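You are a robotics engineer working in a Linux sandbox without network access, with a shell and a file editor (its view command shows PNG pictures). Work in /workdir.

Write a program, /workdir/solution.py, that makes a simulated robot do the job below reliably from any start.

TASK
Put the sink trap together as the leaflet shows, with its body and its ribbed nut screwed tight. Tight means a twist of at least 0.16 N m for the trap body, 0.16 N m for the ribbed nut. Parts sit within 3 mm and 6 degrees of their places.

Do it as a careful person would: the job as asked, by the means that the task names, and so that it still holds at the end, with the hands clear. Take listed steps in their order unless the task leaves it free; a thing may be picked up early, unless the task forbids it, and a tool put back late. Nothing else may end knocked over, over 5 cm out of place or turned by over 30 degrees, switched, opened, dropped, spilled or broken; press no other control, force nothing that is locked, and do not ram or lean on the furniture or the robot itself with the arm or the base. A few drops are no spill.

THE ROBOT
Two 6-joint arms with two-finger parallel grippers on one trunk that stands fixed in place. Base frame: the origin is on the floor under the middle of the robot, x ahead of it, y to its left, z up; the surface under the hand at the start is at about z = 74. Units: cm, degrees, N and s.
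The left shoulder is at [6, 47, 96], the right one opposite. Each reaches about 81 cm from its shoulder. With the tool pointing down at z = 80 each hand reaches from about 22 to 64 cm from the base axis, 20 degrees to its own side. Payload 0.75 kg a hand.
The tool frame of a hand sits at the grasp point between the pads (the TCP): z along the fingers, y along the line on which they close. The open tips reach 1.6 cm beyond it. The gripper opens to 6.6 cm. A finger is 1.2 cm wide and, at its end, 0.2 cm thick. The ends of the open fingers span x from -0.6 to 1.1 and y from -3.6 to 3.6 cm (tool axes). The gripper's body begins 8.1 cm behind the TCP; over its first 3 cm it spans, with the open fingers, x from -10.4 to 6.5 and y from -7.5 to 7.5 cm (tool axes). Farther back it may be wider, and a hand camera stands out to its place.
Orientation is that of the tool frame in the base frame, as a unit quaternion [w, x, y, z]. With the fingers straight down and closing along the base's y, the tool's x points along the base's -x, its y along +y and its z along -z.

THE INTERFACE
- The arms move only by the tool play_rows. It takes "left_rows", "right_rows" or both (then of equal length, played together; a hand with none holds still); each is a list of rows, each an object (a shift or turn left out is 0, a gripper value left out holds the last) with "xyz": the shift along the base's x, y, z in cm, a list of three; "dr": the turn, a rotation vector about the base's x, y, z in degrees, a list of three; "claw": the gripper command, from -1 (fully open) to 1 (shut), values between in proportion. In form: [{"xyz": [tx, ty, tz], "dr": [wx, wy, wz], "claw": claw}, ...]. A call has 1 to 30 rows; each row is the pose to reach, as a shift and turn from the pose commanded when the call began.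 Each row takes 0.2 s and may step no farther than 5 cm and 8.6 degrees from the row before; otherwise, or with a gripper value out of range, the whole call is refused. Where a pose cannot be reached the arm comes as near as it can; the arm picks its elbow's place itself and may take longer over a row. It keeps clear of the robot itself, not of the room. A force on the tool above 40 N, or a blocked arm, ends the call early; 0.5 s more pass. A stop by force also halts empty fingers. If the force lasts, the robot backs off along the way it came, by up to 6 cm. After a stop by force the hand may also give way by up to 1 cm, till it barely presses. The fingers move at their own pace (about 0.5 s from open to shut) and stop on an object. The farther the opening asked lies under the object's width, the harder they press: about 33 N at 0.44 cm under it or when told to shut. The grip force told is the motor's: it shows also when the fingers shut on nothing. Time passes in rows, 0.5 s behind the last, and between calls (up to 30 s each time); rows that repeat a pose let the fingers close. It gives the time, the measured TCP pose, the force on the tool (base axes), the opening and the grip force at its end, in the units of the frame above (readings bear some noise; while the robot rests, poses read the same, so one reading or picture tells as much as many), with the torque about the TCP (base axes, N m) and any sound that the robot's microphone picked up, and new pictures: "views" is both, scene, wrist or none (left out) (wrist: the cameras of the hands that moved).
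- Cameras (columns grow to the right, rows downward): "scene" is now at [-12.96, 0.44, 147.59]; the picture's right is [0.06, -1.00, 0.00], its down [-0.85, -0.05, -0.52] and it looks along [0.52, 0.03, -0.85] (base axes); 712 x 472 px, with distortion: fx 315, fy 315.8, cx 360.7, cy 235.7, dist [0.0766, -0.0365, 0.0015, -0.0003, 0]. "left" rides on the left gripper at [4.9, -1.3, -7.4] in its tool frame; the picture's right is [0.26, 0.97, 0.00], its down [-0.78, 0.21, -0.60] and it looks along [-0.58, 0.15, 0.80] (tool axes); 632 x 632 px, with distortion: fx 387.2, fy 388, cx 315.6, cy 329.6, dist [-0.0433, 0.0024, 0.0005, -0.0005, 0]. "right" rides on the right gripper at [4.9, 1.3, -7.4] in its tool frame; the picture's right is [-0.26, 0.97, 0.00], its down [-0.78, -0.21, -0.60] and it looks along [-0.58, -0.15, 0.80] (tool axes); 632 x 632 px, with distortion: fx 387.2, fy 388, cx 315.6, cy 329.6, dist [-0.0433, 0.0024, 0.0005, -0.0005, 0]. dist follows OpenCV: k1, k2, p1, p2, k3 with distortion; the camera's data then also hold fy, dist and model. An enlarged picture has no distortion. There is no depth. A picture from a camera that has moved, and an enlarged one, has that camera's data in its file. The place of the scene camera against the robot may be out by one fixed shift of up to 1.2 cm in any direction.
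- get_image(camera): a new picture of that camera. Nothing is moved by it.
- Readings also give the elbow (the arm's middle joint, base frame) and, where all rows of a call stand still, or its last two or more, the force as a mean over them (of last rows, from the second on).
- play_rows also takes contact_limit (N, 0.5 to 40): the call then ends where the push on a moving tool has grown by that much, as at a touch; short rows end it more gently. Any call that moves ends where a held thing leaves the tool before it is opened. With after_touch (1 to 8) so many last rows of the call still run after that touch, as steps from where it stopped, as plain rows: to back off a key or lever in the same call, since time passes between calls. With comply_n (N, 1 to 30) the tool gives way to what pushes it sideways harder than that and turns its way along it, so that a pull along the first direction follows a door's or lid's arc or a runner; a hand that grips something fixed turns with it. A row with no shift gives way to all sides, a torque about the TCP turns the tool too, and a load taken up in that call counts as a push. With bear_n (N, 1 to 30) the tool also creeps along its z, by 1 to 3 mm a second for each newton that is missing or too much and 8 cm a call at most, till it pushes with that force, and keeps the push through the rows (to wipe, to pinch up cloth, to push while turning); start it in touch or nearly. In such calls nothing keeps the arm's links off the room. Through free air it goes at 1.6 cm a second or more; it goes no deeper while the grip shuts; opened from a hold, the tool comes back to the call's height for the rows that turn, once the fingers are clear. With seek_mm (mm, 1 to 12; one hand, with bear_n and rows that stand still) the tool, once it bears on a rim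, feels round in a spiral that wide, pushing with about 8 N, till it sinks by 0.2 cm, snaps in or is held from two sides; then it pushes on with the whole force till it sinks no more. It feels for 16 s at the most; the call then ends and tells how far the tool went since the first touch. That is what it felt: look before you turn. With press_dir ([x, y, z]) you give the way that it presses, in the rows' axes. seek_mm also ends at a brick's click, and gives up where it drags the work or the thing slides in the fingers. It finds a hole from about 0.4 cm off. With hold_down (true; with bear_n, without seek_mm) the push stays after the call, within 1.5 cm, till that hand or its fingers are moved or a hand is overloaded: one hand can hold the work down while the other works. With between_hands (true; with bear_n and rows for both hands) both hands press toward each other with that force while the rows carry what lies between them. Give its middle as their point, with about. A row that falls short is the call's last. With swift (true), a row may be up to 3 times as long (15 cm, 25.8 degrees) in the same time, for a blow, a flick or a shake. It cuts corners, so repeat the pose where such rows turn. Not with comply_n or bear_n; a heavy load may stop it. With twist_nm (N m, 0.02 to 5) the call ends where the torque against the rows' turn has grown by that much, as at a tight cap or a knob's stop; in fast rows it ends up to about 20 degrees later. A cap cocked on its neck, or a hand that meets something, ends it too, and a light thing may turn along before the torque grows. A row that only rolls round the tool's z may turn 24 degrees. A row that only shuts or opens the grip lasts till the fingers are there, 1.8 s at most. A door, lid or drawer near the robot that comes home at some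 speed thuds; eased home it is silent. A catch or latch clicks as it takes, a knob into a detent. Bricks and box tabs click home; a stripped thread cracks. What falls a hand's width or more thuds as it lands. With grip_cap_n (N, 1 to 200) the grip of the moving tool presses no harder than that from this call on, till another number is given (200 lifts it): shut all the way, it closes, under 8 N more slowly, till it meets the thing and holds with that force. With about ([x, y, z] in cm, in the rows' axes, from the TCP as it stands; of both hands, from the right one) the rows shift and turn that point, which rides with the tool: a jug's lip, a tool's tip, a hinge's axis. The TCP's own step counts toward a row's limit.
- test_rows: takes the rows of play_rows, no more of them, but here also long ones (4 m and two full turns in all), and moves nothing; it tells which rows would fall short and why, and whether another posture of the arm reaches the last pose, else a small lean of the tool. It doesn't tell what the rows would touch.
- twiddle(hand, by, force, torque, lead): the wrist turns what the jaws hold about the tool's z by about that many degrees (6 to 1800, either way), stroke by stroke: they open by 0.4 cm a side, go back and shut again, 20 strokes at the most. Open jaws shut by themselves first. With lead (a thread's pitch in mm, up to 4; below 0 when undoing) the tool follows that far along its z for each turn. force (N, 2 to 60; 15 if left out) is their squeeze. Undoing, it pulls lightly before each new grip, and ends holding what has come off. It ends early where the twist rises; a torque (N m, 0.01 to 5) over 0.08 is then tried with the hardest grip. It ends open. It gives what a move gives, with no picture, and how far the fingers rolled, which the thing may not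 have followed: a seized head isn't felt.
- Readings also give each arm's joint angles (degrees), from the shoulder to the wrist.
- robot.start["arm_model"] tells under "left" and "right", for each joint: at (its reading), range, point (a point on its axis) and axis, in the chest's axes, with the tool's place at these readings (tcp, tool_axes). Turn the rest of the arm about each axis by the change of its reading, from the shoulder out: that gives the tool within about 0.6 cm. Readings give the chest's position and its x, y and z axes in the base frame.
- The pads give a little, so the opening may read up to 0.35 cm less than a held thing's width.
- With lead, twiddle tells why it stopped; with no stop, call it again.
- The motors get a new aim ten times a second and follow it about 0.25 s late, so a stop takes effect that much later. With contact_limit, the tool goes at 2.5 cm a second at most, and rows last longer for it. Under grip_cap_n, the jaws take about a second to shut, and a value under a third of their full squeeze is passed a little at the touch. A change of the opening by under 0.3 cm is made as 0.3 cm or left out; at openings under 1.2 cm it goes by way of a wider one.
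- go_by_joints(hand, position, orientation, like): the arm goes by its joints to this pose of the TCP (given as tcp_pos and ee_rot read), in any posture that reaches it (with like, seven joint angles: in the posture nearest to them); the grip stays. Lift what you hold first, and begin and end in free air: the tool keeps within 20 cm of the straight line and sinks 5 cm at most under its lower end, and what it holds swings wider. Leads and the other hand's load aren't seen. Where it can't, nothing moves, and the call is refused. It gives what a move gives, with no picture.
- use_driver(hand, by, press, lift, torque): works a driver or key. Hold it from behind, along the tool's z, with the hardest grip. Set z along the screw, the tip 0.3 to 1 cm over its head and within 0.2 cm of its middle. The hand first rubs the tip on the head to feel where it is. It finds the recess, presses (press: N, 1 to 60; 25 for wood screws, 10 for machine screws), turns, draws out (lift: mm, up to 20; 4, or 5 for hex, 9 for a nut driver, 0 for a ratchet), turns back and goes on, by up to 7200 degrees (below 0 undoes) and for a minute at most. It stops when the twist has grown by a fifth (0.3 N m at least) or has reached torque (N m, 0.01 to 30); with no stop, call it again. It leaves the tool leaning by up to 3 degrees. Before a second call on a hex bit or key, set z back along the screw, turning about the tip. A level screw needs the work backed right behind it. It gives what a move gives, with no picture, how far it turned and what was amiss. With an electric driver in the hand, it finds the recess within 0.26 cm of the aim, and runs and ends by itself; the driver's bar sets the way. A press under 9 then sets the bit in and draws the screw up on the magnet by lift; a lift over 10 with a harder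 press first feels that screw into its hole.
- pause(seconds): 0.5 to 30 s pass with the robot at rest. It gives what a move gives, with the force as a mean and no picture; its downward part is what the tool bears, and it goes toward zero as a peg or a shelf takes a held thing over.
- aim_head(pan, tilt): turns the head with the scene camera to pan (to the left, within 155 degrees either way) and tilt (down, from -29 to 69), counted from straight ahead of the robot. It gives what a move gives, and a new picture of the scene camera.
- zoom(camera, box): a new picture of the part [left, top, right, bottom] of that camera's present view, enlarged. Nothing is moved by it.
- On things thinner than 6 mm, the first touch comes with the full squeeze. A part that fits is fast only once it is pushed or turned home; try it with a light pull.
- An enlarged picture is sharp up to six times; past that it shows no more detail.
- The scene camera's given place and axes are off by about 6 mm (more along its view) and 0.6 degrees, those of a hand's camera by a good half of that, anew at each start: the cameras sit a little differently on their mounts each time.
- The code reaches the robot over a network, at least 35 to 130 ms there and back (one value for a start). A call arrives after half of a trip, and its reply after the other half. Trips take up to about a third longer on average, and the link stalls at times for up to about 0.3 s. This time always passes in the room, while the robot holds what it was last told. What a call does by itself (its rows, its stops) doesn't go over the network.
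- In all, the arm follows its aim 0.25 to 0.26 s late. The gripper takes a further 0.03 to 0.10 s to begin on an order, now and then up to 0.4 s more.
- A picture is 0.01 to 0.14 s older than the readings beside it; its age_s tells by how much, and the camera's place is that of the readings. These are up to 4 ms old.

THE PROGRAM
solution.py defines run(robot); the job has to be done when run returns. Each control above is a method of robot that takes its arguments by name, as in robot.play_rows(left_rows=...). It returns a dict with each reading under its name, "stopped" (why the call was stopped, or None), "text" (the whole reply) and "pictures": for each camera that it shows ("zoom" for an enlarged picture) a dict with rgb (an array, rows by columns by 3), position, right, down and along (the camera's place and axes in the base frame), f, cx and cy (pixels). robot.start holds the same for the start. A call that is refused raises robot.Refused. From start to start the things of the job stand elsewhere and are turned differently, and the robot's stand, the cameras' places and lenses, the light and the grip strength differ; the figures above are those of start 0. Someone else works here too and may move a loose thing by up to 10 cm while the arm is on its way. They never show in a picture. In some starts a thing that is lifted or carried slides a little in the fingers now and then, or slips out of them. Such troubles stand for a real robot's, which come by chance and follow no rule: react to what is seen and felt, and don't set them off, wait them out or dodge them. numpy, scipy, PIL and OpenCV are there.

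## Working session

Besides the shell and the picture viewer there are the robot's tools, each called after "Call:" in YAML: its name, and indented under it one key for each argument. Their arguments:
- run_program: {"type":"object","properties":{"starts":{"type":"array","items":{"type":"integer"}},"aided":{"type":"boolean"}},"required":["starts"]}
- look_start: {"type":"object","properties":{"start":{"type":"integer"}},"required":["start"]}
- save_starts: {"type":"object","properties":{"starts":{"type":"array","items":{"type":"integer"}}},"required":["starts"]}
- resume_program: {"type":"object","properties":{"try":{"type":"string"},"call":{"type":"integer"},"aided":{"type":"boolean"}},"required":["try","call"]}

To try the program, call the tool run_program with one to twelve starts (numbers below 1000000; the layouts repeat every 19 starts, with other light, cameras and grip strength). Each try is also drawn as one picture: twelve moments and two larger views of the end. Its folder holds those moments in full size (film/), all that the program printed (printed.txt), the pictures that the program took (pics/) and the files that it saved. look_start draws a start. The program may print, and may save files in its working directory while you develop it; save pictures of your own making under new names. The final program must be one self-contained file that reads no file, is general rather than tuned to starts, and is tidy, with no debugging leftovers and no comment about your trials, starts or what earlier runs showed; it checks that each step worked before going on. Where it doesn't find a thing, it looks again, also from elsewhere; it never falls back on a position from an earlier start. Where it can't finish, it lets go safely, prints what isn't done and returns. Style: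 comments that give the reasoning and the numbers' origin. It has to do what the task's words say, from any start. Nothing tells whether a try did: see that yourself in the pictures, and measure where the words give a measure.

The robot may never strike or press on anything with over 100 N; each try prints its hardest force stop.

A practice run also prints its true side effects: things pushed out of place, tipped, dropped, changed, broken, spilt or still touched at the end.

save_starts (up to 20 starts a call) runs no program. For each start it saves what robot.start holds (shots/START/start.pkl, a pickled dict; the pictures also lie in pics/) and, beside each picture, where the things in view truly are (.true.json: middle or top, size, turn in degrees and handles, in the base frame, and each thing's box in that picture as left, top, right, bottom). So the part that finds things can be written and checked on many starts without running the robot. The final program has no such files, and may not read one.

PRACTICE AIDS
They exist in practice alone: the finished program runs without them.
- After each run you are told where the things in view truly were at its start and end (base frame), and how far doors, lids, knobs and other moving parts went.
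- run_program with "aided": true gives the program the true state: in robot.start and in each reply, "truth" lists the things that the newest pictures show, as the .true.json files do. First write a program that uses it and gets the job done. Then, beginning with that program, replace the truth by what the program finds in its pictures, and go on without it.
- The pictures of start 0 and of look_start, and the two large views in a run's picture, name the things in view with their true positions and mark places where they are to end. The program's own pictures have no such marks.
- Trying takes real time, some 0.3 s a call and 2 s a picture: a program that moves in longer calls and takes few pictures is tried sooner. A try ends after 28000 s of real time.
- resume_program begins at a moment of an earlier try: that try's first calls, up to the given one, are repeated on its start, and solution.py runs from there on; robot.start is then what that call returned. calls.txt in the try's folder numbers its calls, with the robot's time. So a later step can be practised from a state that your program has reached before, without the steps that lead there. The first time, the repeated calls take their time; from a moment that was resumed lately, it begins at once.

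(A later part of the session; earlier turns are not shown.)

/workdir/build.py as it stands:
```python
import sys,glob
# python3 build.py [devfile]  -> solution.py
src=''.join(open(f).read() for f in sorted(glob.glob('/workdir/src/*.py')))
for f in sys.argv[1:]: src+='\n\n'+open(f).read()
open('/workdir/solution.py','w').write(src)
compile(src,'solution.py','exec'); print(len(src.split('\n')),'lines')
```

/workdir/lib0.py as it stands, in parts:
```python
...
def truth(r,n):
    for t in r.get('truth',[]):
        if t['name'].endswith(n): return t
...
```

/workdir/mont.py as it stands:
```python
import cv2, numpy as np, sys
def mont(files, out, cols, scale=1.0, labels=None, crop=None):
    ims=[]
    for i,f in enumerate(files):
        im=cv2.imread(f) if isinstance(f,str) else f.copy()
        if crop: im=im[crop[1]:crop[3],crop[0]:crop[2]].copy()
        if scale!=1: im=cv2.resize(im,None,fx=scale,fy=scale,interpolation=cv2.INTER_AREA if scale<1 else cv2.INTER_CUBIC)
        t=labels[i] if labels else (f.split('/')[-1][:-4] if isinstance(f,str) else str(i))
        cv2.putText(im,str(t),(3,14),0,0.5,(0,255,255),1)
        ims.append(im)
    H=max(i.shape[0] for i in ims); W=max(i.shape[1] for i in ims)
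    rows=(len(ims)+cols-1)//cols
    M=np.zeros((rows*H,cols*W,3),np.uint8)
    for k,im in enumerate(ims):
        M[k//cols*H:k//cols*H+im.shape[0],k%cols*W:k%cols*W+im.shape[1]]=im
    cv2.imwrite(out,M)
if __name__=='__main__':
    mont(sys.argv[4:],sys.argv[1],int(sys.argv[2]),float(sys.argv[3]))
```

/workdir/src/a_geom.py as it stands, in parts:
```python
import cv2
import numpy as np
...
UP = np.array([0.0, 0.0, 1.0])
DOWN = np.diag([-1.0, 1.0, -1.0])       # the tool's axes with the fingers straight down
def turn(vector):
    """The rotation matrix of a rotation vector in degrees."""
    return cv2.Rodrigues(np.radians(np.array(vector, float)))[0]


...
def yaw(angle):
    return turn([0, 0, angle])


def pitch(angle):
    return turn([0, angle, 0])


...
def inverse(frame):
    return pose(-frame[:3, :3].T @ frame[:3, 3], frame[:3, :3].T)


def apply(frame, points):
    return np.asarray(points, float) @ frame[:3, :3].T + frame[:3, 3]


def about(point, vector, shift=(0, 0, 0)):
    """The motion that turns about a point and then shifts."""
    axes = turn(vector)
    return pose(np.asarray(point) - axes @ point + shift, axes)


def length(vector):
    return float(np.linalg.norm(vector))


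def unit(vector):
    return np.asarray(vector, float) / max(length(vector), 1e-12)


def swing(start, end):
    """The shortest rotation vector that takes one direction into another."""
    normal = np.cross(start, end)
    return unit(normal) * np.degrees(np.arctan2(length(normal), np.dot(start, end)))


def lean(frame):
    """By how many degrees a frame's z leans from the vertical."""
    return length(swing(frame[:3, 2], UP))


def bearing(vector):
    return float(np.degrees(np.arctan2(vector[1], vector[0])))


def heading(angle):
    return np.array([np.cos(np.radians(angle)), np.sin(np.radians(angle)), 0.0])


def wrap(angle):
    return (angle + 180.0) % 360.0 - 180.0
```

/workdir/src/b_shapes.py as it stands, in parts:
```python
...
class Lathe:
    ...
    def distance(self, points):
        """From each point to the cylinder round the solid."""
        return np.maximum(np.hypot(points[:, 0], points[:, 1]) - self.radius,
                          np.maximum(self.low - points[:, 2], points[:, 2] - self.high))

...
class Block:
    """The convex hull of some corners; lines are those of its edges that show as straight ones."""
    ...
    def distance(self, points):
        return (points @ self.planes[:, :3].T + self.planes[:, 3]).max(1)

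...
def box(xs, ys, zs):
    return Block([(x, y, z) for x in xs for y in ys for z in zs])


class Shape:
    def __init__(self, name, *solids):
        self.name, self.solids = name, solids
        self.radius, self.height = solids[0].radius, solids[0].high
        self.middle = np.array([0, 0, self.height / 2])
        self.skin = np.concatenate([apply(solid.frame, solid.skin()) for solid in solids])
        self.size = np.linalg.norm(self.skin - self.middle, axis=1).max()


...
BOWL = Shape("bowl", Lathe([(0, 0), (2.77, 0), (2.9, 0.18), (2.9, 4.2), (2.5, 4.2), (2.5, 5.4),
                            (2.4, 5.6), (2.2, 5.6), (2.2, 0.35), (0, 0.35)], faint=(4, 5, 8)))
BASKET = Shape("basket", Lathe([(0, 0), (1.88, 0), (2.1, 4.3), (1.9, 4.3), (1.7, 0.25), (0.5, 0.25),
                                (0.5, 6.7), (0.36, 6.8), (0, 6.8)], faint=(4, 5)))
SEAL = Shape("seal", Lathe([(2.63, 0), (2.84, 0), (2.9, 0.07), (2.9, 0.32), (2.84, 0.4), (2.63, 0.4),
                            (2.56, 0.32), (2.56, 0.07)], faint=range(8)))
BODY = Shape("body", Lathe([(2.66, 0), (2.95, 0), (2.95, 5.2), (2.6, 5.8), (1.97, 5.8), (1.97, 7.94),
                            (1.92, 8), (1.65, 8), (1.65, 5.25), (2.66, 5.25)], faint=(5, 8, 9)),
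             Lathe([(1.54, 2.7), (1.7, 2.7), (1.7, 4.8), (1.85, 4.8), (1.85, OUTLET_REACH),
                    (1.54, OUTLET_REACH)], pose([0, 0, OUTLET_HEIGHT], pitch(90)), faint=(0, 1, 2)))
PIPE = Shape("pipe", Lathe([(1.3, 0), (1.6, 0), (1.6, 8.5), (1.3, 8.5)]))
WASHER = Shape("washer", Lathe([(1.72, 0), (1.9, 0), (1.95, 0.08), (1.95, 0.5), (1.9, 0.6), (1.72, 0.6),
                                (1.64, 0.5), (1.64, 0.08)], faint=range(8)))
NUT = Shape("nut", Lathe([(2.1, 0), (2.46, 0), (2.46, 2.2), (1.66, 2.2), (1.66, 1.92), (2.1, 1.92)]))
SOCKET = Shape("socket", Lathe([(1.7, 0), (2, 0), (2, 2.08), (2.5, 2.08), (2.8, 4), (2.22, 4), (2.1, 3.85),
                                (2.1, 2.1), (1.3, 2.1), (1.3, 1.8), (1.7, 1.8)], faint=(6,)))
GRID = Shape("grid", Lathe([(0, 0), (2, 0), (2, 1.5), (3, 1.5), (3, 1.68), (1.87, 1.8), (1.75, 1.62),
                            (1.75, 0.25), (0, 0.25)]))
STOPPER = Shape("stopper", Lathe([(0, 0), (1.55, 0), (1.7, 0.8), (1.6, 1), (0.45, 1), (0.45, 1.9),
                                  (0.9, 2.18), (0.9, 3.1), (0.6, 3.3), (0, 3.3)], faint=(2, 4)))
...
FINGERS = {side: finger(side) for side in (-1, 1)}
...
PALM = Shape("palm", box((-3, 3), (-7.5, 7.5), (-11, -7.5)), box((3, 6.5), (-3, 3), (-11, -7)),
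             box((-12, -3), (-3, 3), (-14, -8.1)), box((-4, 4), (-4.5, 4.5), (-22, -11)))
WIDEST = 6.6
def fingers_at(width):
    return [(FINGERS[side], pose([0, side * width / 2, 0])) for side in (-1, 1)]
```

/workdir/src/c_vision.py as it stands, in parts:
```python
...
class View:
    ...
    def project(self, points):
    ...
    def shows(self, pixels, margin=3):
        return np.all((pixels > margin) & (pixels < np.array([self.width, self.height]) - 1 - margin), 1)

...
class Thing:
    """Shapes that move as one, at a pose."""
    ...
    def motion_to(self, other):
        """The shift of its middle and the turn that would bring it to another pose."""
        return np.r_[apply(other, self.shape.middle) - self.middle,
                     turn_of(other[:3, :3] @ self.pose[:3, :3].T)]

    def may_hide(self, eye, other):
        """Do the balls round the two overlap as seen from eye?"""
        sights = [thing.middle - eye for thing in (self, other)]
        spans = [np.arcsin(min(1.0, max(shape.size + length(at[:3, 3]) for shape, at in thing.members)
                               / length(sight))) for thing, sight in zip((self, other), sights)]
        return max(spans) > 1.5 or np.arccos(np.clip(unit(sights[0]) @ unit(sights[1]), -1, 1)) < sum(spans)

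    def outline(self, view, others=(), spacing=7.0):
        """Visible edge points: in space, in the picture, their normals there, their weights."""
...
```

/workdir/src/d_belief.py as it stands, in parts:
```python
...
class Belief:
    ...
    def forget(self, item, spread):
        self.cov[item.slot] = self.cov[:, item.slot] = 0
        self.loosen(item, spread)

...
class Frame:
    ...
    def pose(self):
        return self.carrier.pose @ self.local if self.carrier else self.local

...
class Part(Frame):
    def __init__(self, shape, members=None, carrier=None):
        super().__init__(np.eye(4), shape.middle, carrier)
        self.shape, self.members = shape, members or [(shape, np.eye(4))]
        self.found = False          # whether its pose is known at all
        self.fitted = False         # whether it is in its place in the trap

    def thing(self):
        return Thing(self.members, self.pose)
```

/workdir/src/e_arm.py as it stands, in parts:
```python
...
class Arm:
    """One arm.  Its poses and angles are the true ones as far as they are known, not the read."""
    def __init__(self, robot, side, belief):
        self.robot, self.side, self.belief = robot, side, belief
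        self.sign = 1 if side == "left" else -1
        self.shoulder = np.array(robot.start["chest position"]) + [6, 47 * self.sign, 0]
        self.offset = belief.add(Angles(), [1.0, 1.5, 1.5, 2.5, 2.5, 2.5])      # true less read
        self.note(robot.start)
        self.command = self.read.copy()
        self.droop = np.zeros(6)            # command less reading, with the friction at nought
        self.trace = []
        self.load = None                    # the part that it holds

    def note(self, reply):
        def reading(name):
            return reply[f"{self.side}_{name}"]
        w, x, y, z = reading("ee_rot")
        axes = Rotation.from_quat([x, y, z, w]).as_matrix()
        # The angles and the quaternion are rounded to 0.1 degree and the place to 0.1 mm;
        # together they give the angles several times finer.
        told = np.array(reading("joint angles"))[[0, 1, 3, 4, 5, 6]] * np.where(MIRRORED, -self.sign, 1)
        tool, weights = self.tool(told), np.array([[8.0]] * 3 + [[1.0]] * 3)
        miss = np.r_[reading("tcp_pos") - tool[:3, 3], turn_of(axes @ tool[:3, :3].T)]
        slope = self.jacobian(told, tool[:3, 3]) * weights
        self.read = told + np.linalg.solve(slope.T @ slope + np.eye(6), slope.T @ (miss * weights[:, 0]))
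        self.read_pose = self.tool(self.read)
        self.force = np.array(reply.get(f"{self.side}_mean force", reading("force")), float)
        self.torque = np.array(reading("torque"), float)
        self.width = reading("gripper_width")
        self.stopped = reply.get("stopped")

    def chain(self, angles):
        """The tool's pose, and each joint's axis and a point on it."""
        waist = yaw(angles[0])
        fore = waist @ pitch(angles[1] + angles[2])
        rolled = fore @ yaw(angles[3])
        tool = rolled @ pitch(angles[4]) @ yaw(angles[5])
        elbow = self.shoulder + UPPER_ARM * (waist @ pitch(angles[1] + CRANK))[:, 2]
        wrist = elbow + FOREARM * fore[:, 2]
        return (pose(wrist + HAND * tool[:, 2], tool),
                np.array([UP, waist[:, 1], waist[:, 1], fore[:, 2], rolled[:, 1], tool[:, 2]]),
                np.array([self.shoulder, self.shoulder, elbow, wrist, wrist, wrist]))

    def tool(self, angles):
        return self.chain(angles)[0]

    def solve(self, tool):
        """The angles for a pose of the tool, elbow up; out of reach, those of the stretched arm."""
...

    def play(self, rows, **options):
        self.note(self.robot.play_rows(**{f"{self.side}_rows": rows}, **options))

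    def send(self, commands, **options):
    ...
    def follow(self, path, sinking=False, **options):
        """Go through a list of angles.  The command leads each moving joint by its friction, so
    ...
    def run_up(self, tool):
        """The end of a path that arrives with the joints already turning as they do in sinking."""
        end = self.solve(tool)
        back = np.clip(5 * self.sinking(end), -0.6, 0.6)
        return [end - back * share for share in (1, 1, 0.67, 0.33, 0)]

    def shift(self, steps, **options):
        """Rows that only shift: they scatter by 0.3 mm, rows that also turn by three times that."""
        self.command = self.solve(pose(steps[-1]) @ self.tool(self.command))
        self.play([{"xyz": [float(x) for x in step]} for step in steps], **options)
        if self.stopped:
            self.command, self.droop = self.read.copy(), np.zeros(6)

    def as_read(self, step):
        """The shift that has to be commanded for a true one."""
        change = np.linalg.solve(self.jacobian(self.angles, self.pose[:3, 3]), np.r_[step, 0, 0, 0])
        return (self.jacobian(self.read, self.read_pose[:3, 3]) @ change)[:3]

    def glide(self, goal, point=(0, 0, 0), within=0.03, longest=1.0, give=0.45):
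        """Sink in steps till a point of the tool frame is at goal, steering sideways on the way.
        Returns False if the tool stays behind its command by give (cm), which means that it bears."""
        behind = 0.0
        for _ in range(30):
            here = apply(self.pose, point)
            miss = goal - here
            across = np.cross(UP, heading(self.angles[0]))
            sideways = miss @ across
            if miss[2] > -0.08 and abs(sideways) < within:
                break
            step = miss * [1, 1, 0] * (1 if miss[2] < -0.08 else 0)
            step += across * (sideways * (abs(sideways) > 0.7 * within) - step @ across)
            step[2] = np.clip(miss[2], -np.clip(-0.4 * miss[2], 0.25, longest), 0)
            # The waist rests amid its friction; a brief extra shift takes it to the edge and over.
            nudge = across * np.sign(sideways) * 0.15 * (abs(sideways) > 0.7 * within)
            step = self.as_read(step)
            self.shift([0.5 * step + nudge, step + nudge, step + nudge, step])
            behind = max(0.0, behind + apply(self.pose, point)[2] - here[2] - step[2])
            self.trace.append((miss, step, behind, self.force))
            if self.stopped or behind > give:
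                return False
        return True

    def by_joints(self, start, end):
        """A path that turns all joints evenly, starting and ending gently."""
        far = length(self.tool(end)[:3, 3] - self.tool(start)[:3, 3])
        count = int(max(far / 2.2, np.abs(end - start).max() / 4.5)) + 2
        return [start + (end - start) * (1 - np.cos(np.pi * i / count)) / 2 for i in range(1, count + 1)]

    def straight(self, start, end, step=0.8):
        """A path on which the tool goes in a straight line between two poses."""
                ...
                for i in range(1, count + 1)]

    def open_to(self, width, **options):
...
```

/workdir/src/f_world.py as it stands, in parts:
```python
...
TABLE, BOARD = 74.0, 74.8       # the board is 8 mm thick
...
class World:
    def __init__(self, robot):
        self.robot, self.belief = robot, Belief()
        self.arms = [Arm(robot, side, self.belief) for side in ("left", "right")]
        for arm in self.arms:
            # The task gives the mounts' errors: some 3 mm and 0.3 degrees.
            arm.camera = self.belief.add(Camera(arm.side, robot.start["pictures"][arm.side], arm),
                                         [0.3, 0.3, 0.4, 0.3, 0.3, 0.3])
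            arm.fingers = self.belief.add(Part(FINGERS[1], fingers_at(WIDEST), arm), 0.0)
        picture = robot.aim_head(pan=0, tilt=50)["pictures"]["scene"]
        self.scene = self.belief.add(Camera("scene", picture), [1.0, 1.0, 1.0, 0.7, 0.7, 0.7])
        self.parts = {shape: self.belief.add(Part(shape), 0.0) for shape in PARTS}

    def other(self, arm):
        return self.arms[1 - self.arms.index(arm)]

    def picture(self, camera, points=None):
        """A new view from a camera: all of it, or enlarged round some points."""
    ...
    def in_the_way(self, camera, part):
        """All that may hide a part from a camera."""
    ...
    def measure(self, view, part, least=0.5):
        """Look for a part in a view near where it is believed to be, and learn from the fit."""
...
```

```bash
cd /workdir; cat > src/g_plan.py <<'E'


# ------------------------------------------------------------------------------------------
# Planning: grips and routes that keep clear of everything.
# ------------------------------------------------------------------------------------------
PINCH = np.array([0.35, 0.0, 1.15])     # the middle of the fingertips, in the tool frame
# Where each part is gripped: its radius there and the height on its axis.
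GRIPS = {BOWL: (2.9, 3.0), BASKET: (0.5, 6.0), SEAL: (2.9, 0.2), BODY: (1.97, 6.9), PIPE: (1.6, 5.0),
         WASHER: (1.95, 0.3), NUT: (2.46, 1.3), SOCKET: (2.72, 3.5), GRID: (3.0, 1.6), STOPPER: (0.9, 2.6)}


class Trouble(Exception):
    """A step didn't work out."""


def grip_pose(shape, side, slant):
    """The tool in a part's frame, slant degrees off its axis, with the fingers closing across it."""
    axes = yaw(side) @ pitch(-slant) @ DOWN
    return pose(GRIPS[shape][1] * UP - axes @ PINCH, axes)


def opening(shape):
    return min(2 * GRIPS[shape][0] + 1.6, WIDEST)


def hand(width):
    return fingers_at(width) + [(PALM, np.eye(4))]


def skin(members, at):
    return np.concatenate([apply(at @ place, shape.skin) for shape, place in members])


def gap(members, at, points):
    """From some shapes at a pose to the nearest of some points (9 cm if it is farther)."""
    local, least = apply(inverse(at), points), 9.0
    for shape, place in members:
        near = local[np.square(local - apply(place, shape.centre)).sum(1) < (shape.size + 3) ** 2]
        for solid in shape.solids if len(near) else ():
            least = min(least, solid.distance(apply(inverse(place @ solid.frame), near)).min())
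    return least


class Room:
    """All that an arm has to keep clear of, as things stand."""

    def __init__(self, world, arm, leave_out=()):
        self.arm, self.other = arm, world.other(arm)
        parts = [part for part in world.parts.values() if part.found and part.holder is not arm
                 and part not in leave_out]
        links = self.other.chain(self.other.angles)[2]
        rods = np.r_[np.linspace(links[1], links[2], 12), np.linspace(links[2], links[3], 12)]
        self.points = np.concatenate(
            [skin(part.members, part.pose) for part in parts] + world.rests
            + [skin(hand(self.other.width), self.other.pose)]
            + [rods + 4 * way for way in np.r_[np.eye(3), -np.eye(3)]])
        # The leaflet leans back by 30 degrees from 2 cm behind the board; the wall is 17 cm to the
        # right of the board; the robot's own deck and its arms' bases are at the near side.
        (_, right), (far, _) = world.board
        self.furniture = [Block([(far + 1.5 + x + 0.45 * z, y, TABLE + z) for x in (0, 50)
                                 for y in (-90, 90) for z in (0, 30)]),
                          box((-50, 150), (right - 60, right - 16), (0, 200)),
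                          box((-50, 17.5), (-90, 90), (0, 83.5)),
                          box((-10, 16), (37, 57), (0, 100)), box((-10, 16), (-57, -37), (0, 100))]

    def clearance(self, tool, width, load=()):
        """The least gap round the hand and its load.  The fingertips and the load may come down
        to the board, so their height counts 1 cm more."""
        palm, rest = skin([(PALM, np.eye(4))], tool), skin(fingers_at(width) + list(load), tool)
        return min(palm[:, 2].min() - BOARD, rest[:, 2].min() - BOARD + 1,
                   gap(hand(width) + list(load), tool, self.points),
                   *[piece.distance(np.r_[palm[::3], rest[::3]]).min() for piece in self.furniture])

    def cost(self, tool):
        """How awkward a pose is for the arm: near a limit, or with the forearm rolled, which
        brings more joints and their friction into a fine move."""
        angles = self.arm.solve(tool)
        freedom = self.arm.freedom(angles)
        return np.inf if freedom < 0 else 4 * max(0, 1 - freedom / 12) ** 2 + (angles[3] / 60) ** 2

    def best(self, choices, width, judge=None):
        """Of some (cost, tool pose, ...) the cheapest, once the arm and the clearance are counted."""
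        best = (np.inf, None)
        for cost, tool, *rest in sorted([(c[0] + self.cost(c[1]), *c[1:]) for c in choices], key=lambda c: c[0]):
            if cost >= best[0]:
                break
            raised = pose(4 * UP) @ tool
            room = min(self.clearance(tool, width), self.clearance(raised, width))
            if room > 0.4 and self.cost(raised) < np.inf:
                cost += 4 * max(0, 1.3 - room) + 0.3 * max(0, 2.5 - room) + (judge(tool) if judge else 0)
                best = min(best, (cost, tool, *rest), key=lambda entry: entry[0])
        return best

    def route(self, goal, width, load):
        """A path by the joints to some angles, raised by the shoulder just where it has to be."""
        arm, raising = self.arm, np.array([0, -1.0, 0, 0, 0, 0])
        path = np.array([arm.angles] + arm.by_joints(arm.angles, goal))

        def room(angles):
            return self.clearance(arm.tool(angles), width, load)
        places = np.array([arm.tool(angles)[:3, 3] for angles in path])
        gone = np.r_[0, np.cumsum(np.linalg.norm(np.diff(places, axis=0), axis=1)
                                  + 0.2 * np.abs(np.diff(path[:, 3:], axis=0)).max(1))]
        # 2 cm of room covers the corners that the joints cut; the two ends may have less.
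        wanted = np.minimum(2.0, np.minimum(room(path[0]) + 0.4 * gone,
                                            room(path[-1]) + 0.4 * (gone[-1] - gone)) - 0.05)
        lifts = np.zeros(len(path))
        while True:
            smooth = (lifts - 1.2 * np.abs(gone[:, None] - gone)).max(1)
            tight = [i for i in range(len(path)) if room(path[i] + smooth[i] * raising) < wanted[i]]
            if not tight:
                break
            lifts[tight] = smooth[tight] + 2
            if lifts.max() > 40:
                return None
        corners = [path[0], *(path + smooth[:, None] * raising), path[-1]]
        return [step for a, b in zip(corners, corners[1:])
                for step in np.linspace(a, b, int(np.ceil(np.abs(b - a)[1] / 3)) + 1)[1:]
                ] if smooth.any() else list(path[1:])
E
python3 - <<'E'
s=open('/workdir/src/b_shapes.py').read()
s=s.replace('''        self.size = np.linalg.norm(self.skin - self.middle, axis=1).max()
''','''        self.centre = (self.skin.min(0) + self.skin.max(0)) / 2        # of the ball round it
        self.size = np.linalg.norm(self.skin - self.centre, axis=1).max()
''')
open('/workdir/src/b_shapes.py','w').write(s)
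s=open('/workdir/src/c_vision.py').read()
s=s.replace('''        sights = [thing.middle - eye for thing in (self, other)]
''','''        sights = [apply(thing.pose, thing.shape.centre) - eye for thing in (self, other)]
''')
open('/workdir/src/c_vision.py','w').write(s)
s=open('/workdir/src/g_plan.py').read()
s=s.replace("int(np.ceil(np.abs(b - a)[1] / 3)) + 1)[1:]","int(abs(b[1] - a[1]) / 3) + 2)[1:]")
open('/workdir/src/g_plan.py','w').write(s)
s=open('/workdir/src/d_belief.py').read()
s=s.replace('''        self.fitted = False         # whether it is in its place in the trap
''','''        self.fitted = False         # whether it is in its place in the trap
        self.holder = None          # the arm that holds it
''')
open('/workdir/src/d_belief.py','w').write(s)
E
python3 - <<'E'
import pickle
L=pickle.load(open('/workdir/runs/010_start19/log.pkl','rb'))
print(L[2][2]['text'][:1500]); print(L[2][2].keys()); print(L[4][2].keys()); print(L[4][2].get('truth')[:2])
E
```

```text
time_s: 5.1
left_tcp_pos: [29.8, 36.19, 105.82]
left_ee_rot: [0.0, 0.001, 1.0, -0.006]
left_force: [6.7, -4.2, 2.3]
left_mean force: [6.32, -3.91, 2.67]
left_torque: [-0.05, -0.29, 0.05]
left_gripper_width: 6.6
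left_grasp_force: 0.1
left_joint angles: [23.9, -18.6, 0.0, 109.7, 0.7, 88.8, 23.7]
left_elbow: [2.41, 48.59, 126.29]
right_tcp_pos: [43.75, -34.22, 102.44]
right_ee_rot: [-0.005, 0.0, 1.0, 0.0]
right_force: [-1.4, -0.1, -0.2]
right_mean force: [-1.26, -0.02, -0.3]
right_torque: [-0.01, 0.03, -0.01]
right_gripper_width: 6.6
right_grasp_force: 0.0
right_joint angles: [18.6, 8.2, 0.0, 86.5, 0.2, 86.0, 18.5]
right_elbow: [15.6, -43.8, 124.81]
left joints allow a turn about the tool's z of: [190.0, -150.0]
chest position: [0.01, -0.01, 96.0]
chest axes: [[1.0, 0.0, 0.0], [0.0, 1.0, 0.0], [0.0, 0.0, 1.0]]
head pan, tilt: [0.0, 50.1]
dict_keys(['stopped', 'text', 'time_s', 'left_tcp_pos', 'left_ee_rot', 'left_force', 'left_mean force', 'left_torque', 'left_gripper_width', 'left_grasp_force', 'left_joint angles', 'left_elbow', 'right_tcp_pos', 'right_ee_rot', 'right_force', 'right_mean force', 'right_torque', 'right_gripper_width', 'right_grasp_force', 'right_joint angles', 'right_elbow', "left joints allow a turn about the tool's z of", 'chest position', 'chest axes', 'head pan, tilt', 'truth', 'pictures'])
dict_keys(['stopped', 'text', 'taken', 'truth', 'pictures'])
[{'name': 'dirt basket', 'centre': [37.0, 23.5, 78.2], 'size': [4.2, 4.2, 6.8], 'yaw': -110.0, 'tilt': 0, 'foot_top_z': [74.8, 81.6]}, {'name': 'trap seal', 'centre': [29.5, 11.5, 75.8], 'size': [5.8, 5.8, 0.4], 'yaw': -90.0, 'tilt': 0, 'foot_top_z': [75.6, 76.0]}]
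```

```bash
cd /workdir; python3 - <<'E'
s=open('src/e_arm.py').read()
a=s.index('    def glide('); b=s.index('    def by_joints(')
s=s[:a]+'''    def glide(self, goal, point=(0, 0, 0), within=0.03, longest=1.0, give=0.45):
        """Sink in steps till a point of the tool frame is at goal, steering sideways on the way.
        Returns False if the tool stays behind its command by give (cm), which means that it bears."""
        behind = 0.0
        for _ in range(30):
            here = apply(self.pose, point)
            miss = goal - here
            if miss[2] > -0.08:
                break
            outward = heading(self.angles[0])
            across = np.cross(UP, outward)
            sideways = miss @ across * (abs(miss @ across) > within)
            step = 0.7 * (miss @ outward) * outward + sideways * across
            step[2] = max(miss[2], -np.clip(-0.4 * miss[2], 0.25, longest))
            # The waist rests amid its friction; a brief extra shift takes it to the edge and over.
            nudge = across * np.sign(sideways) * self.slack
            step = self.as_read(step)
            self.shift([0.5 * step + nudge, step + nudge, step + nudge, step])
            moved = apply(self.pose, point) - here
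            overshoot = (moved @ across - sideways) * np.sign(sideways)
            self.slack = float(np.clip(self.slack - 0.25 * overshoot, 0.03, 0.25))
            behind = max(0.0, behind + moved[2] - step[2])
            self.trace.append((miss, step, behind, self.force))
            if self.stopped or behind > give:
                return False
        return True

'''+s[b:]
s=s.replace('''        self.trace = []
''','''        self.slack = 0.1                    # the waist's friction as a shift of the tool; it is learnt
        self.trace = []
''')
s=s.replace('''        self.note(self.robot.play_rows(**{f"{self.side}_rows": rows}, **options))
''','''        self.call(self.robot.play_rows, **{f"{self.side}_rows": rows}, **options)
''')
s=s.replace('''    def play(self, rows''','''    def call(self, control, **arguments):
        self.reply = control(**arguments)
        self.stopped = self.reply.get("stopped")
        self.note(self.reply)
        self.other.note(self.reply)

    def play(self, rows''')
s=s.replace('''        self.stopped = reply.get("stopped")

    def chain''','''
    def chain''')
s=s.replace('''        self.load = None                    # the part that it holds
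''','''        self.load = None                    # the part that it holds
        self.other = self.reply = self.stopped = None
''')
open('src/e_arm.py','w').write(s)
s=open('src/f_world.py').read()
s=s.replace('''        for arm in self.arms:
            # The task''','''        for arm, other in zip(self.arms, self.arms[::-1]):
            arm.other = other
            # The task''')
s=s.replace('''
    def other(self, arm):
        return self.arms[1 - self.arms.index(arm)]
''','''        self.board = None       # its near right and far left corners
        self.rests = []         # points on the bars that the rings lie on
''')
open('src/f_world.py','w').write(s)
s=open('src/g_plan.py').read()
s=s.replace("arm, world.other(arm)","arm, arm.other")
open('src/g_plan.py','w').write(s)
E
cat > src/h_hands.py <<'E'


# ------------------------------------------------------------------------------------------
# Handling: looking, picking up and putting down.
# ------------------------------------------------------------------------------------------
def load_of(arm):
    return [(arm.load.shape, arm.load.local)] if arm.load else []


def corners_of(part, margin=1.0):
    points = apply(part.pose, part.shape.skin)
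    low, high = points.min(0) - margin, points.max(0) + margin
    return np.array([(x, y, z) for x in (low[0], high[0]) for y in (low[1], high[1]) for z in (low[2], high[2])])


class Hands(World):
    def go(self, arm, tool, sinking=False):
        """Take the tool to a pose by a clear route."""
        end = arm.run_up(tool) if sinking else [arm.solve(tool)]
        path = Room(self, arm).route(end[0], arm.width, load_of(arm))
        if path is None and not arm.other.parked:
            self.park(arm.other)
            return self.go(arm, tool, sinking)
        if path is None:
            raise Trouble("no clear way for the arm")
        arm.parked = False
        if not arm.follow(path + end[1:], sinking):
            raise Trouble(f"the arm was stopped: {arm.stopped}")

    def park(self, arm):
        """Out of the scene camera's sight of the board."""
        if not arm.parked:
            self.go(arm, pose([30, 36 * arm.sign, 105], DOWN))
            arm.parked = True

    def look(self, camera, parts, points=None, least=0.5):
        """Measure some parts in one enlarged picture; returns whether each was found."""
        view = self.picture(camera, np.concatenate([corners_of(part) for part in parts])
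                            if points is None else points)
        return [self.measure(view, part, least) for part in parts]

    def look_round(self, camera):
        """Measure the parts that a camera's whole picture shows, the nearest first."""
        view = self.picture(camera)
        parts = [part for part in self.parts.values() if part.found
                 and view.shows(view.project(apply(part.pose, part.pivot)), 25)[0]]
        parts.sort(key=lambda part: length(apply(part.pose, part.pivot) - view.place))
        return view, {part: self.measure(view, part) for part in parts}

    def calibrate(self, arm):
        """The arm's offsets and its camera's mount are learnt from safely above the parts."""
        (near, right), (far, left) = self.board
        for number, (x, y, z, side, slant) in enumerate(((12, 20, 95, -35, 15), (14, 6, 93, -55, 30),
                                                         (16, 26, 92, 20, 5))):
            tool = pose([near + x, (left + right) / 2 + y * arm.sign, z],
                        yaw(side * arm.sign) @ pitch(-slant) @ DOWN)
            if arm.freedom(arm.solve(tool)) > 3:
                self.go(arm, tool)
                view, _ = self.look_round(arm.camera)
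                if number == 0:
                    self.measure(view, arm.fingers)
        self.park(arm)

    def observe_from(self, arm, point):
        """Put an idle hand's camera where it sees a point from the side."""
        room, choices = Room(self, arm), []
        towards = bearing(point - arm.shoulder)
        # The point is to show 10 degrees under the picture's middle, below the fingers.
        sight = arm.camera.local[:3, :3] @ unit([0, 0.18, 1])
        for side, slant, distance in itertools.product((-45, -30, -15, 0, 15, 30, 45), (20, 30, 40), (25, 30)):
            axes = yaw(towards + side) @ pitch(-slant) @ DOWN
            tool = pose(point - axes @ (sight * distance + arm.camera.local[:3, 3]), axes)
            look = bearing(axes @ sight) - bearing(arm.other.pose[:3, 2] + arm.other.pose[:3, 0] * -0.6)
            choices.append((abs(abs(wrap(look)) - 90) / 30 + abs(slant - 40) / 20 + (distance - 25) / 10, tool))
        choices = [choice for choice in choices if room.cost(choice[1]) < np.inf
                   and room.clearance(choice[1], arm.width) > 2.5]
        if choices:
            self.go(arm, min(choices, key=lambda choice: choice[0] + 0.3 * room.cost(choice[1]))[1])
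        return bool(choices)

    def lower(self, arm, tool, point=PINCH, **options):
        """Come down on a pose of the tool from above, with a point of the tool on its mark."""
        return arm.glide(apply(tool, point), point, **options)

    def rise(self, arm, height):
        arm.follow(arm.straight(arm.pose, pose(height * UP) @ arm.pose))

    def pick(self, part, arm, grip, squeeze=None):
        shape = part.shape
        arm.open_to(opening(shape))
        top = apply(part.pose, shape.skin)[:, 2].max()
        above = top + 2.0 - apply(part.pose @ grip, PINCH)[2]
        for height in (above + 2, above - 0.7):
            self.go(arm, pose(height * UP) @ part.pose @ grip, sinking=True)
            if not self.look(arm.camera, [part])[0]:
                raise Trouble(f"the {shape.name} isn't where it was")
        if not self.lower(arm, part.pose @ grip, within=0.06):
            raise Trouble(f"the hand met something at the {shape.name}")
        self.close(part, arm, squeeze)

    def close(self, part, arm, squeeze=None):
        arm.open_to(0.0 if squeeze is None else 2 * GRIPS[part.shape][0] - squeeze)
        # The fingers centre the part.
        local = inverse(arm.pose) @ part.pose
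        local[1, 3] -= apply(local, GRIPS[part.shape][1] * UP)[1]
        part.local, part.carrier, part.holder, arm.load = local, arm, arm, part
        self.belief.forget(part, [0.15, 0.1, 0.15, 1.5, 2.5, 1.5])

    def release(self, arm, support=None, spread=(0.1, 0.1, 0.02, 0.1, 0.1, 1.0), at=None):
        part = arm.load
        at = part.pose if at is None else at
        arm.open_to(opening(part.shape))
        part.local = inverse(support.pose) @ at if support else at
        part.carrier, part.holder, arm.load = support, None, None
        self.belief.forget(part, spread)
E
sed -i 's/^import cv2$/import itertools\n\nimport cv2/' src/a_geom.py
python3 - <<'E'
s=open('/workdir/src/e_arm.py').read()
s=s.replace('''        self.other = self.reply''','''        self.parked = False
        self.other = self.reply''')
open('/workdir/src/e_arm.py','w').write(s)
E
cat > rec.py <<'E'
# ---- dev only: recorder / replayer
import pickle, os, glob, io, time as _time
np.set_printoptions(precision=2,suppress=True,linewidth=220)
def LOG(*a): print(*a,file=open('out.txt','a'))
class Rec:
    def __init__(s,robot):
        s.r=robot; s.start=robot.start; s.Refused=robot.Refused; s.log=[]; s.truth={}; s.n=0; s.t=0; s.keep('start',{},robot.start)
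    def keep(s,name,kw,r):
        c=dict(r); c['pictures']={k:{a:b for a,b in p.items() if a!='rgb'} for k,p in r.get('pictures',{}).items()}
        s.log.append((name,kw,c)); s.t=r.get('time_s',s.t)
        for t in r.get('truth') or []: s.truth[t['name'].split()[-1]]=dict(t,n=s.n)
    def __getattr__(s,name):
        def call(**kw):
            s.n+=1; r=getattr(s.r,name)(**kw); s.keep(name,kw,r); return r
        return call
    def save(s): pickle.dump(s.log,open('log.pkl','wb'))
def truepose(t):
    c=np.array(t['centre'])
    if not t['name'].endswith('body') or t['tilt']<45: return pose([c[0],c[1],t['foot_top_z'][0]])
    A=yaw(t['yaw'])@turn([90,0,0])@yaw(-11)
    return pose(c-A@[1.43,0,4],A)
def _named():
    d={k:v for k,v in globals().items() if isinstance(v,(Shape,type))}
    d['F1'],d['F-1']=FINGERS[1],FINGERS[-1]; return d
def checkpoint(W,label,extra=None):
    """state for resume_program; ends with a pause so that its time stamps the call"""
    W.arms[0].call(W.robot.pause,seconds=0.5)
    ids={id(v):k for k,v in _named().items() if not isinstance(v,type) or v.__module__==World.__module__}; ids[id(W.robot)]='robot'
    class P(pickle.Pickler):
        def persistent_id(s,o): return ids.get(id(o))
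        def reducer_override(s,o):
            if id(type(o)) in ids and not isinstance(o,type):
                d=dict(o.__dict__)
                if isinstance(o,View): d['_edges']={}; d['rgb']=None
                if isinstance(o,Arm): d['reply']=None
                return object.__new__,(type(o),),d
            return NotImplemented
    r=W.robot; key='%.2f_%.2f_%.2f'%(r.t,*r.log[-1][2]['left_tcp_pos'][:2])
    os.makedirs('/workdir/states',exist_ok=True) if False else None
    P(open(f'state_{key}.pkl','wb')).dump((W,label,extra,r.truth,r.n)); LOG('== checkpoint',label,'t',r.t,'n',r.n)
def restore(robot):
    if not robot.start.get('time_s'): return None,None,None
    key='%.2f_%.2f_%.2f'%(robot.start['time_s'],*robot.start['left_tcp_pos'][:2]); fs=sorted(glob.glob(f'/workdir/runs/*/state_{key}.pkl'))
    if not fs: fs=sorted(glob.glob('/workdir/runs/*/state_%.2f_*.pkl'%robot.start['time_s']))
    d=_named(); d['robot']=robot
    class U(pickle.Unpickler):
        def persistent_load(s,k): return d[k]
    W,label,extra,T,n=U(open(fs[-1],'rb')).load(); robot.truth={**T,**robot.truth}; robot.n=n
    for a in W.arms: a.note(robot.start)
    return W,label,extra
def draw(view,things,name):
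    im=cv2.cvtColor(view.rgb,cv2.COLOR_RGB2BGR)
    for t,others in things:
        for u,v in t.outline(view,others)[1]: cv2.circle(im,(int(u*8),int(v*8)),6,(0,0,255),-1,16,3)
    cv2.imwrite(name,im)
_measure=World.measure
def _m(self,view,part,least=0.5):
    before=part.pose; ok=_measure(self,view,part,least); view.camera.place(view)
    d=Thing(part.members,before).motion_to(part.pose)
    LOG('   m',self.robot.n,view.camera.name,part.shape.name,'+' if ok else '-','%.2f/%.0f'%(part.match,part.surprise),d[:3],'rot %.1f lean %.1f'%(length(d[3:]),lean(part.pose)),part.pose[:3,3])
    view.drawn=getattr(view,'drawn',[])+[part]
    if DRAW: draw(view,[(p.thing(),self.in_the_way(view.camera,p)) for p in view.drawn],'m%03d.jpg'%self.robot.n)
    return ok
World.measure=_m; DRAW=True
_glide=Arm.glide
def _g(self,goal,point=(0,0,0),**k):
    self.trace=[]; ok=_glide(self,goal,point,**k); A=yaw(self.angles[0])
    LOG('   glide',self.robot.n,ok,*['%.0f,%.0f,%.0f(%.0f|%.0f)'%(*(100*m@A),100*b,F[2]) for m,s,b,F in self.trace],'END %.0f,%.0f,%.0f'%(*(100*(goal-apply(self.pose,point))@A),),'slack %.2f'%self.slack)
    return ok
Arm.glide=_g
def survey_truth(W):
    W.picture(W.scene); T=W.robot.truth; c=np.array(T['board']['centre'])
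    W.board=np.array([c[:2]-[16,43],c[:2]+[16,43]])
    for s,p in W.parts.items():
        p.local=truepose(T[s.name]); p.found=True; W.belief.forget(p,[.1,.1,.02,.1,.1,.1] if s is not BODY else [.15]*3+[2]*3)
        if s in (SEAL,WASHER): W.rests.append(p.pose[:3,3]+[(x,y*.42*s.radius,-.1) for x in np.linspace(-1,1,9)*(s.radius+1) for y in(-1,1)])
E
cat > p3.py <<'E'
def plan(W,part,target,slants=(-30,-15,0,15,25,35,45),liked=28):
    best=(np.inf,)
    for arm in W.arms:
        room=Room(W,arm,[part])
        for slant in slants:
            c1=room.best([(abs(slant-liked)/20,part.pose@grip_pose(part.shape,s,slant),s) for s in range(0,360,15)],opening(part.shape))
            if c1[0]>=best[0]: continue
            c2=room.best([(0,target@grip_pose(part.shape,s,slant),s) for s in range(0,360,15)],opening(part.shape))
            if c1[0]+c2[0]<best[0]: best=(c1[0]+c2[0],arm,grip_pose(part.shape,c1[2],slant),target@pose(axes=yaw(c2[2]-c1[2])),slant,c1[2],c2[2])
    LOG('plan',part.shape.name,best[0],best[1].side,best[4:]); return best[1:4]
def run(robot):
    robot=Rec(robot)
    try: probe(robot)
    finally: robot.save()
def upright(at): return about(at[:3,3],swing(at[:3,2],UP))@at
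def carry(W,arm,target,height):
    part=arm.load; W.go(arm,pose(height*UP)@target@inverse(part.local),sinking=True)
def probe(robot):
    W,label,_=restore(robot)
    if W is None:
        W=Hands(robot)
        for a in W.arms: a.follow(a.by_joints(a.angles,a.solve(pose([30,36*a.sign,105],DOWN)))); a.parked=True
        survey_truth(W)
        for a in W.arms: W.calibrate(a); LOG(a.side,a.offset.value)
        checkpoint(W,'calibrated')
    P=W.parts; bowl=P[BOWL]
    target=pose([34,-1,BOARD])
    arm,grip,target=plan(W,bowl,target)
    W.pick(bowl,arm,grip); LOG('width',arm.width)
    W.rise(arm,1.5); W.look(arm.camera,[bowl]); LOG(bowl.local[:3,3],(inverse(grip))[:3,3])
    carry(W,arm,target,1.5); W.look(arm.camera,[bowl])
    arm.glide(target[:3,3]-.1*UP,bowl.local[:3,3],within=.2)
    at=upright(bowl.pose); at[2,3]=BOARD; W.release(arm,at=at); W.rise(arm,5); W.look(arm.camera,[bowl]); W.park(arm)
    checkpoint(W,'bowl')
    part=P[BASKET]; arm,grip,target=plan(W,part,bowl.pose@pose(.35*UP))
    W.pick(part,arm,grip); LOG('width',arm.width)
    W.rise(arm,1.5); W.look(arm.camera,[part]); LOG(part.local[:3,3],(inverse(grip))[:3,3])
    carry(W,arm,target,5.25+1.5); W.observe_from(arm.other,bowl.pose[:3,3]+6*UP)
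    W.look(arm.camera,[part,bowl]); W.look(arm.other.camera,[part,bowl])
    arm.glide(apply(bowl.pose,.35*UP),part.local[:3,3],within=.06)
    W.look(arm.other.camera,[part,bowl])
    W.release(arm,bowl,[.1,.1,.1,1,1,1]); W.rise(arm,4); W.look(arm.other.camera,[part,bowl]); W.look(arm.camera,[part,bowl]); W.park(arm.other)
    checkpoint(W,'basket')
    part=P[SEAL]; arm,grip,target=plan(W,part,bowl.pose@pose(4.6*UP))
    W.pick(part,arm,grip,squeeze=-.3)
    for w in (5.75,5.45,5.15):
        arm.open_to(w); LOG('width',w,arm.width,arm.reply[arm.side+'_grasp_force']); W.look(arm.camera,[part])
    W.rise(arm,1.5); W.look(arm.camera,[part])
    arm.open_to(0); LOG('width',arm.width,arm.reply[arm.side+'_grasp_force']); W.look(arm.camera,[part])
E
python3 build.py rec.py p3.py
```

```text
1246 lines
```

Call:
run_program:
  starts: [19]
  aided: true

```text
start 19: the program ran to its end; ended at 183 s after 106 calls; force stops 0; side effects: none; picture: runs/019_start19/film.png
truly, at the start (base frame, cm): dirt basket middle [37.0, 23.5, 78.2], turned -110.0 degrees; trap seal middle [29.5, 11.5, 75.8], turned -90.0 degrees; inlet pipe middle [50.6, 2.9, 79.0], turned 33.0 degrees; pipe washer middle [29.5, -18.5, 75.9], turned -90.0 degrees; waste socket middle [49.8, -4.6, 76.8], turned 69.0 degrees; waste grid middle [39.1, -20.7, 75.7], turned 122.0 degrees; waste stopper middle [40.8, -41.9, 76.4], turned 60.0 degrees; trap body middle [37.2, 7.7, 77.4], turned -85.0 degrees; ribbed nut middle [48.6, -31.0, 75.9], turned 177.0 degrees; trap bowl middle [42.0, -3.5, 77.6], turned -90.0 degrees; prep board middle [38.0, -3.5, 74.8], turned -90.0 degrees; leaflet middle [67.9, 5.2, 87.3], turned -92.0 degrees
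truly, at the end (base frame, cm): dirt basket middle [33.9, -0.9, 78.6], turned -78.0 degrees; trap seal middle [29.7, 11.2, 75.8], turned -86.0 degrees; inlet pipe middle [50.6, 2.9, 79.0], turned 33.0 degrees; pipe washer middle [29.5, -18.5, 75.9], turned -90.0 degrees; waste socket middle [49.8, -4.6, 76.8], turned 69.0 degrees; waste grid middle [39.1, -20.7, 75.7], turned 122.0 degrees; waste stopper middle [40.8, -41.9, 76.4], turned 60.0 degrees; trap body middle [37.2, 7.7, 77.4], turned -85.0 degrees; ribbed nut middle [48.6, -31.0, 75.9], turned 177.0 degrees; trap bowl middle [33.9, -1.0, 77.6], turned -60.0 degrees; prep board middle [38.0, -3.5, 74.8], turned -90.0 degrees; leaflet middle [67.9, 5.2, 87.3], turned -92.0 degrees
```

```bash
cd /workdir/runs/019_start19; grep -v "^   m [0-9] \|^   m 1[0-9] \|^   m 2[0-4] " out.txt | cut -c1-200; ls m*.jpg | tr '\n' ' '
```

```text
left [ 0.06  0.21 -0.28  0.01  0.22  0.68]
right [ 1.42  0.94 -0.94 -4.85  0.78  1.61]
== checkpoint calibrated t 39.8 n 19
plan bowl 0.25637820249455534 right (25, 30, 60)
   glide 30 True 1,12,-383(0|4) 6,-9,-279(0|4) 4,-9,-160(3|4) 1,12,-100(6|4) 2,10,-63(5|3) 4,-4,-37(0|4) END 14,-6,-6 slack 0.09
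width 5.65
   m 33 right bowl + 0.78/0 [-0.04 -0.04  0.01] rot 0.3 lean 0.3 [41.87 -3.61 76.16]
[ 1.52 -0.01  3.95] [ 1.62 -0.    3.87]
   m 35 right bowl + 0.83/1 [ 0.    0.01 -0.01] rot 0.0 lean 0.8 [34.04 -0.83 76.26]
   glide 41 False -16,-6,-156(2|3) 2,-11,-96(8|3) 3,-16,-64(0|3) 10,-14,-24(17|7) 8,-11,-17(32|10) 2,-12,-16(47|10) END -4,-11,-15 slack 0.09
   m 44 right bowl + 0.90/2 [0.02 0.   0.  ] rot 0.0 lean 0.0 [33.95 -0.9  74.8 ]
== checkpoint bowl t 85.6 n 47
plan basket 3.4804397681276 left (25, 180, 180)
   m 51 left basket + 0.80/3 [ 0.   -0.02  0.  ] rot 0.0 lean 0.0 [37.   23.56 74.8 ]
   m 53 left basket + 0.76/2 [-0.   -0.01  0.  ] rot 0.0 lean 0.1 [37.   23.55 74.8 ]
   glide 58 True -0,-9,-204(6|3) 0,-3,-128(12|3) -1,-1,-83(12|3) -2,-7,-49(1|3) 5,3,-13(0|3) END 8,2,3 slack 0.10
width 0.85
   m 61 left basket + 0.74/1 [-0.01 -0.09  0.01] rot 0.9 lean 1.2 [37.13 23.56 76.48]
[2.97 0.11 6.46] [2.89 0.   6.59]
   m 65 left basket - 0.77/47 [0. 0. 0.] rot 0.0 lean 1.0 [34.16 -1.   81.14]
   m 65 left bowl + 0.71/5 [ 0.05 -0.04 -0.  ] rot 0.0 lean 0.0 [33.99 -0.94 74.8 ]
   m 66 right basket + 0.77/5 [0.02 0.01 0.04] rot 0.5 lean 1.3 [34.06 -1.03 81.24]
   m 66 right bowl + 0.69/2 [-0. -0. -0.] rot 0.0 lean 0.0 [33.99 -0.96 74.8 ]
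   glide 77 False -9,2,-609(18|3) -12,-0,-527(27|3) -4,1,-436(30|3) -1,0,-339(24|3) -8,-2,-233(29|3) -0,1,-145(20|3) 6,1,-78(22|3) 2,2,-49(13|3) 4,1,-15(26|6) 2,3,-13(38|7) -1,5,-12(51|8) END -0,9,-13
   m 78 right basket + 0.63/3 [0.01 0.01 0.01] rot 0.1 lean 1.5 [33.92 -0.99 75.29]
   m 78 right bowl + 0.81/7 [ 0.   -0.01 -0.  ] rot 0.0 lean 0.0 [33.99 -0.96 74.8 ]
   m 81 right basket + 0.65/5 [-0.04 -0.02 -0.15] rot 0.9 lean 0.8 [33.93 -1.02 75.13]
   m 81 right bowl + 0.86/2 [-0. -0. -0.] rot 0.0 lean 0.1 [33.99 -0.96 74.8 ]
   m 82 left basket + 0.81/8 [-0.06  0.03  0.02] rot 1.0 lean 1.6 [33.8  -1.01 75.14]
   m 82 left bowl + 0.80/2 [ 0. -0. -0.] rot 0.0 lean 0.1 [33.99 -0.96 74.8 ]
== checkpoint basket t 152.4 n 85
plan seal 5.0667419296103064 left (25, 15, 240)
   m 89 left seal + 0.95/1 [ 0.    0.02 -0.  ] rot 0.0 lean 0.0 [29.4  11.58 75.6 ]
   m 91 left seal + 0.94/2 [-0.  0. -0.] rot 0.0 lean 0.0 [29.4  11.58 75.6 ]
   glide 95 True 31,14,-134(4|3) 7,8,-84(9|3) 7,-8,-56(4|4) 12,6,-26(0|4) END -3,2,7 slack 0.09
width 5.75 5.75 0.0
   m 98 left seal + 0.91/2 [-0.05  0.12  0.02] rot 0.3 lean 0.1 [29.39 11.56 75.63]
width 5.45 5.5 1.0
   m 100 left seal + 0.88/36 [ 0.13  0.06 -0.09] rot 0.9 lean 0.5 [29.47 11.56 75.52]
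width 5.15 5.18 0.6
   m 102 left seal - 0.70/59 [0. 0. 0.] rot 0.0 lean 0.7 [29.51 11.49 75.53]
   m 104 left seal - 0.04/0 [0. 0. 0.] rot 0.0 lean 0.8 [29.53 11.34 77.39]
width 0.0 25.6
   m 106 left seal - 0.02/0 [0. 0. 0.] rot 0.0 lean 0.8 [29.47 11.31 77.42]
m006.jpg m008.jpg m010.jpg m013.jpg m015.jpg m017.jpg m022.jpg m024.jpg m033.jpg m035.jpg m044.jpg m051.jpg m053.jpg m061.jpg m065.jpg m066.jpg m078.jpg m081.jpg m082.jpg m089.jpg m091.jpg m098.jpg m100.jpg m102.jpg m104.jpg m106.jpg 
```

```bash
cd /workdir/runs/019_start19; python3 ../../mont.py ../../v/m1.png 4 0.62 m033.jpg m061.jpg m065.jpg m066.jpg m078.jpg m082.jpg m091.jpg m098.jpg m100.jpg m102.jpg m104.jpg m106.jpg
```

```text
(no output)
```

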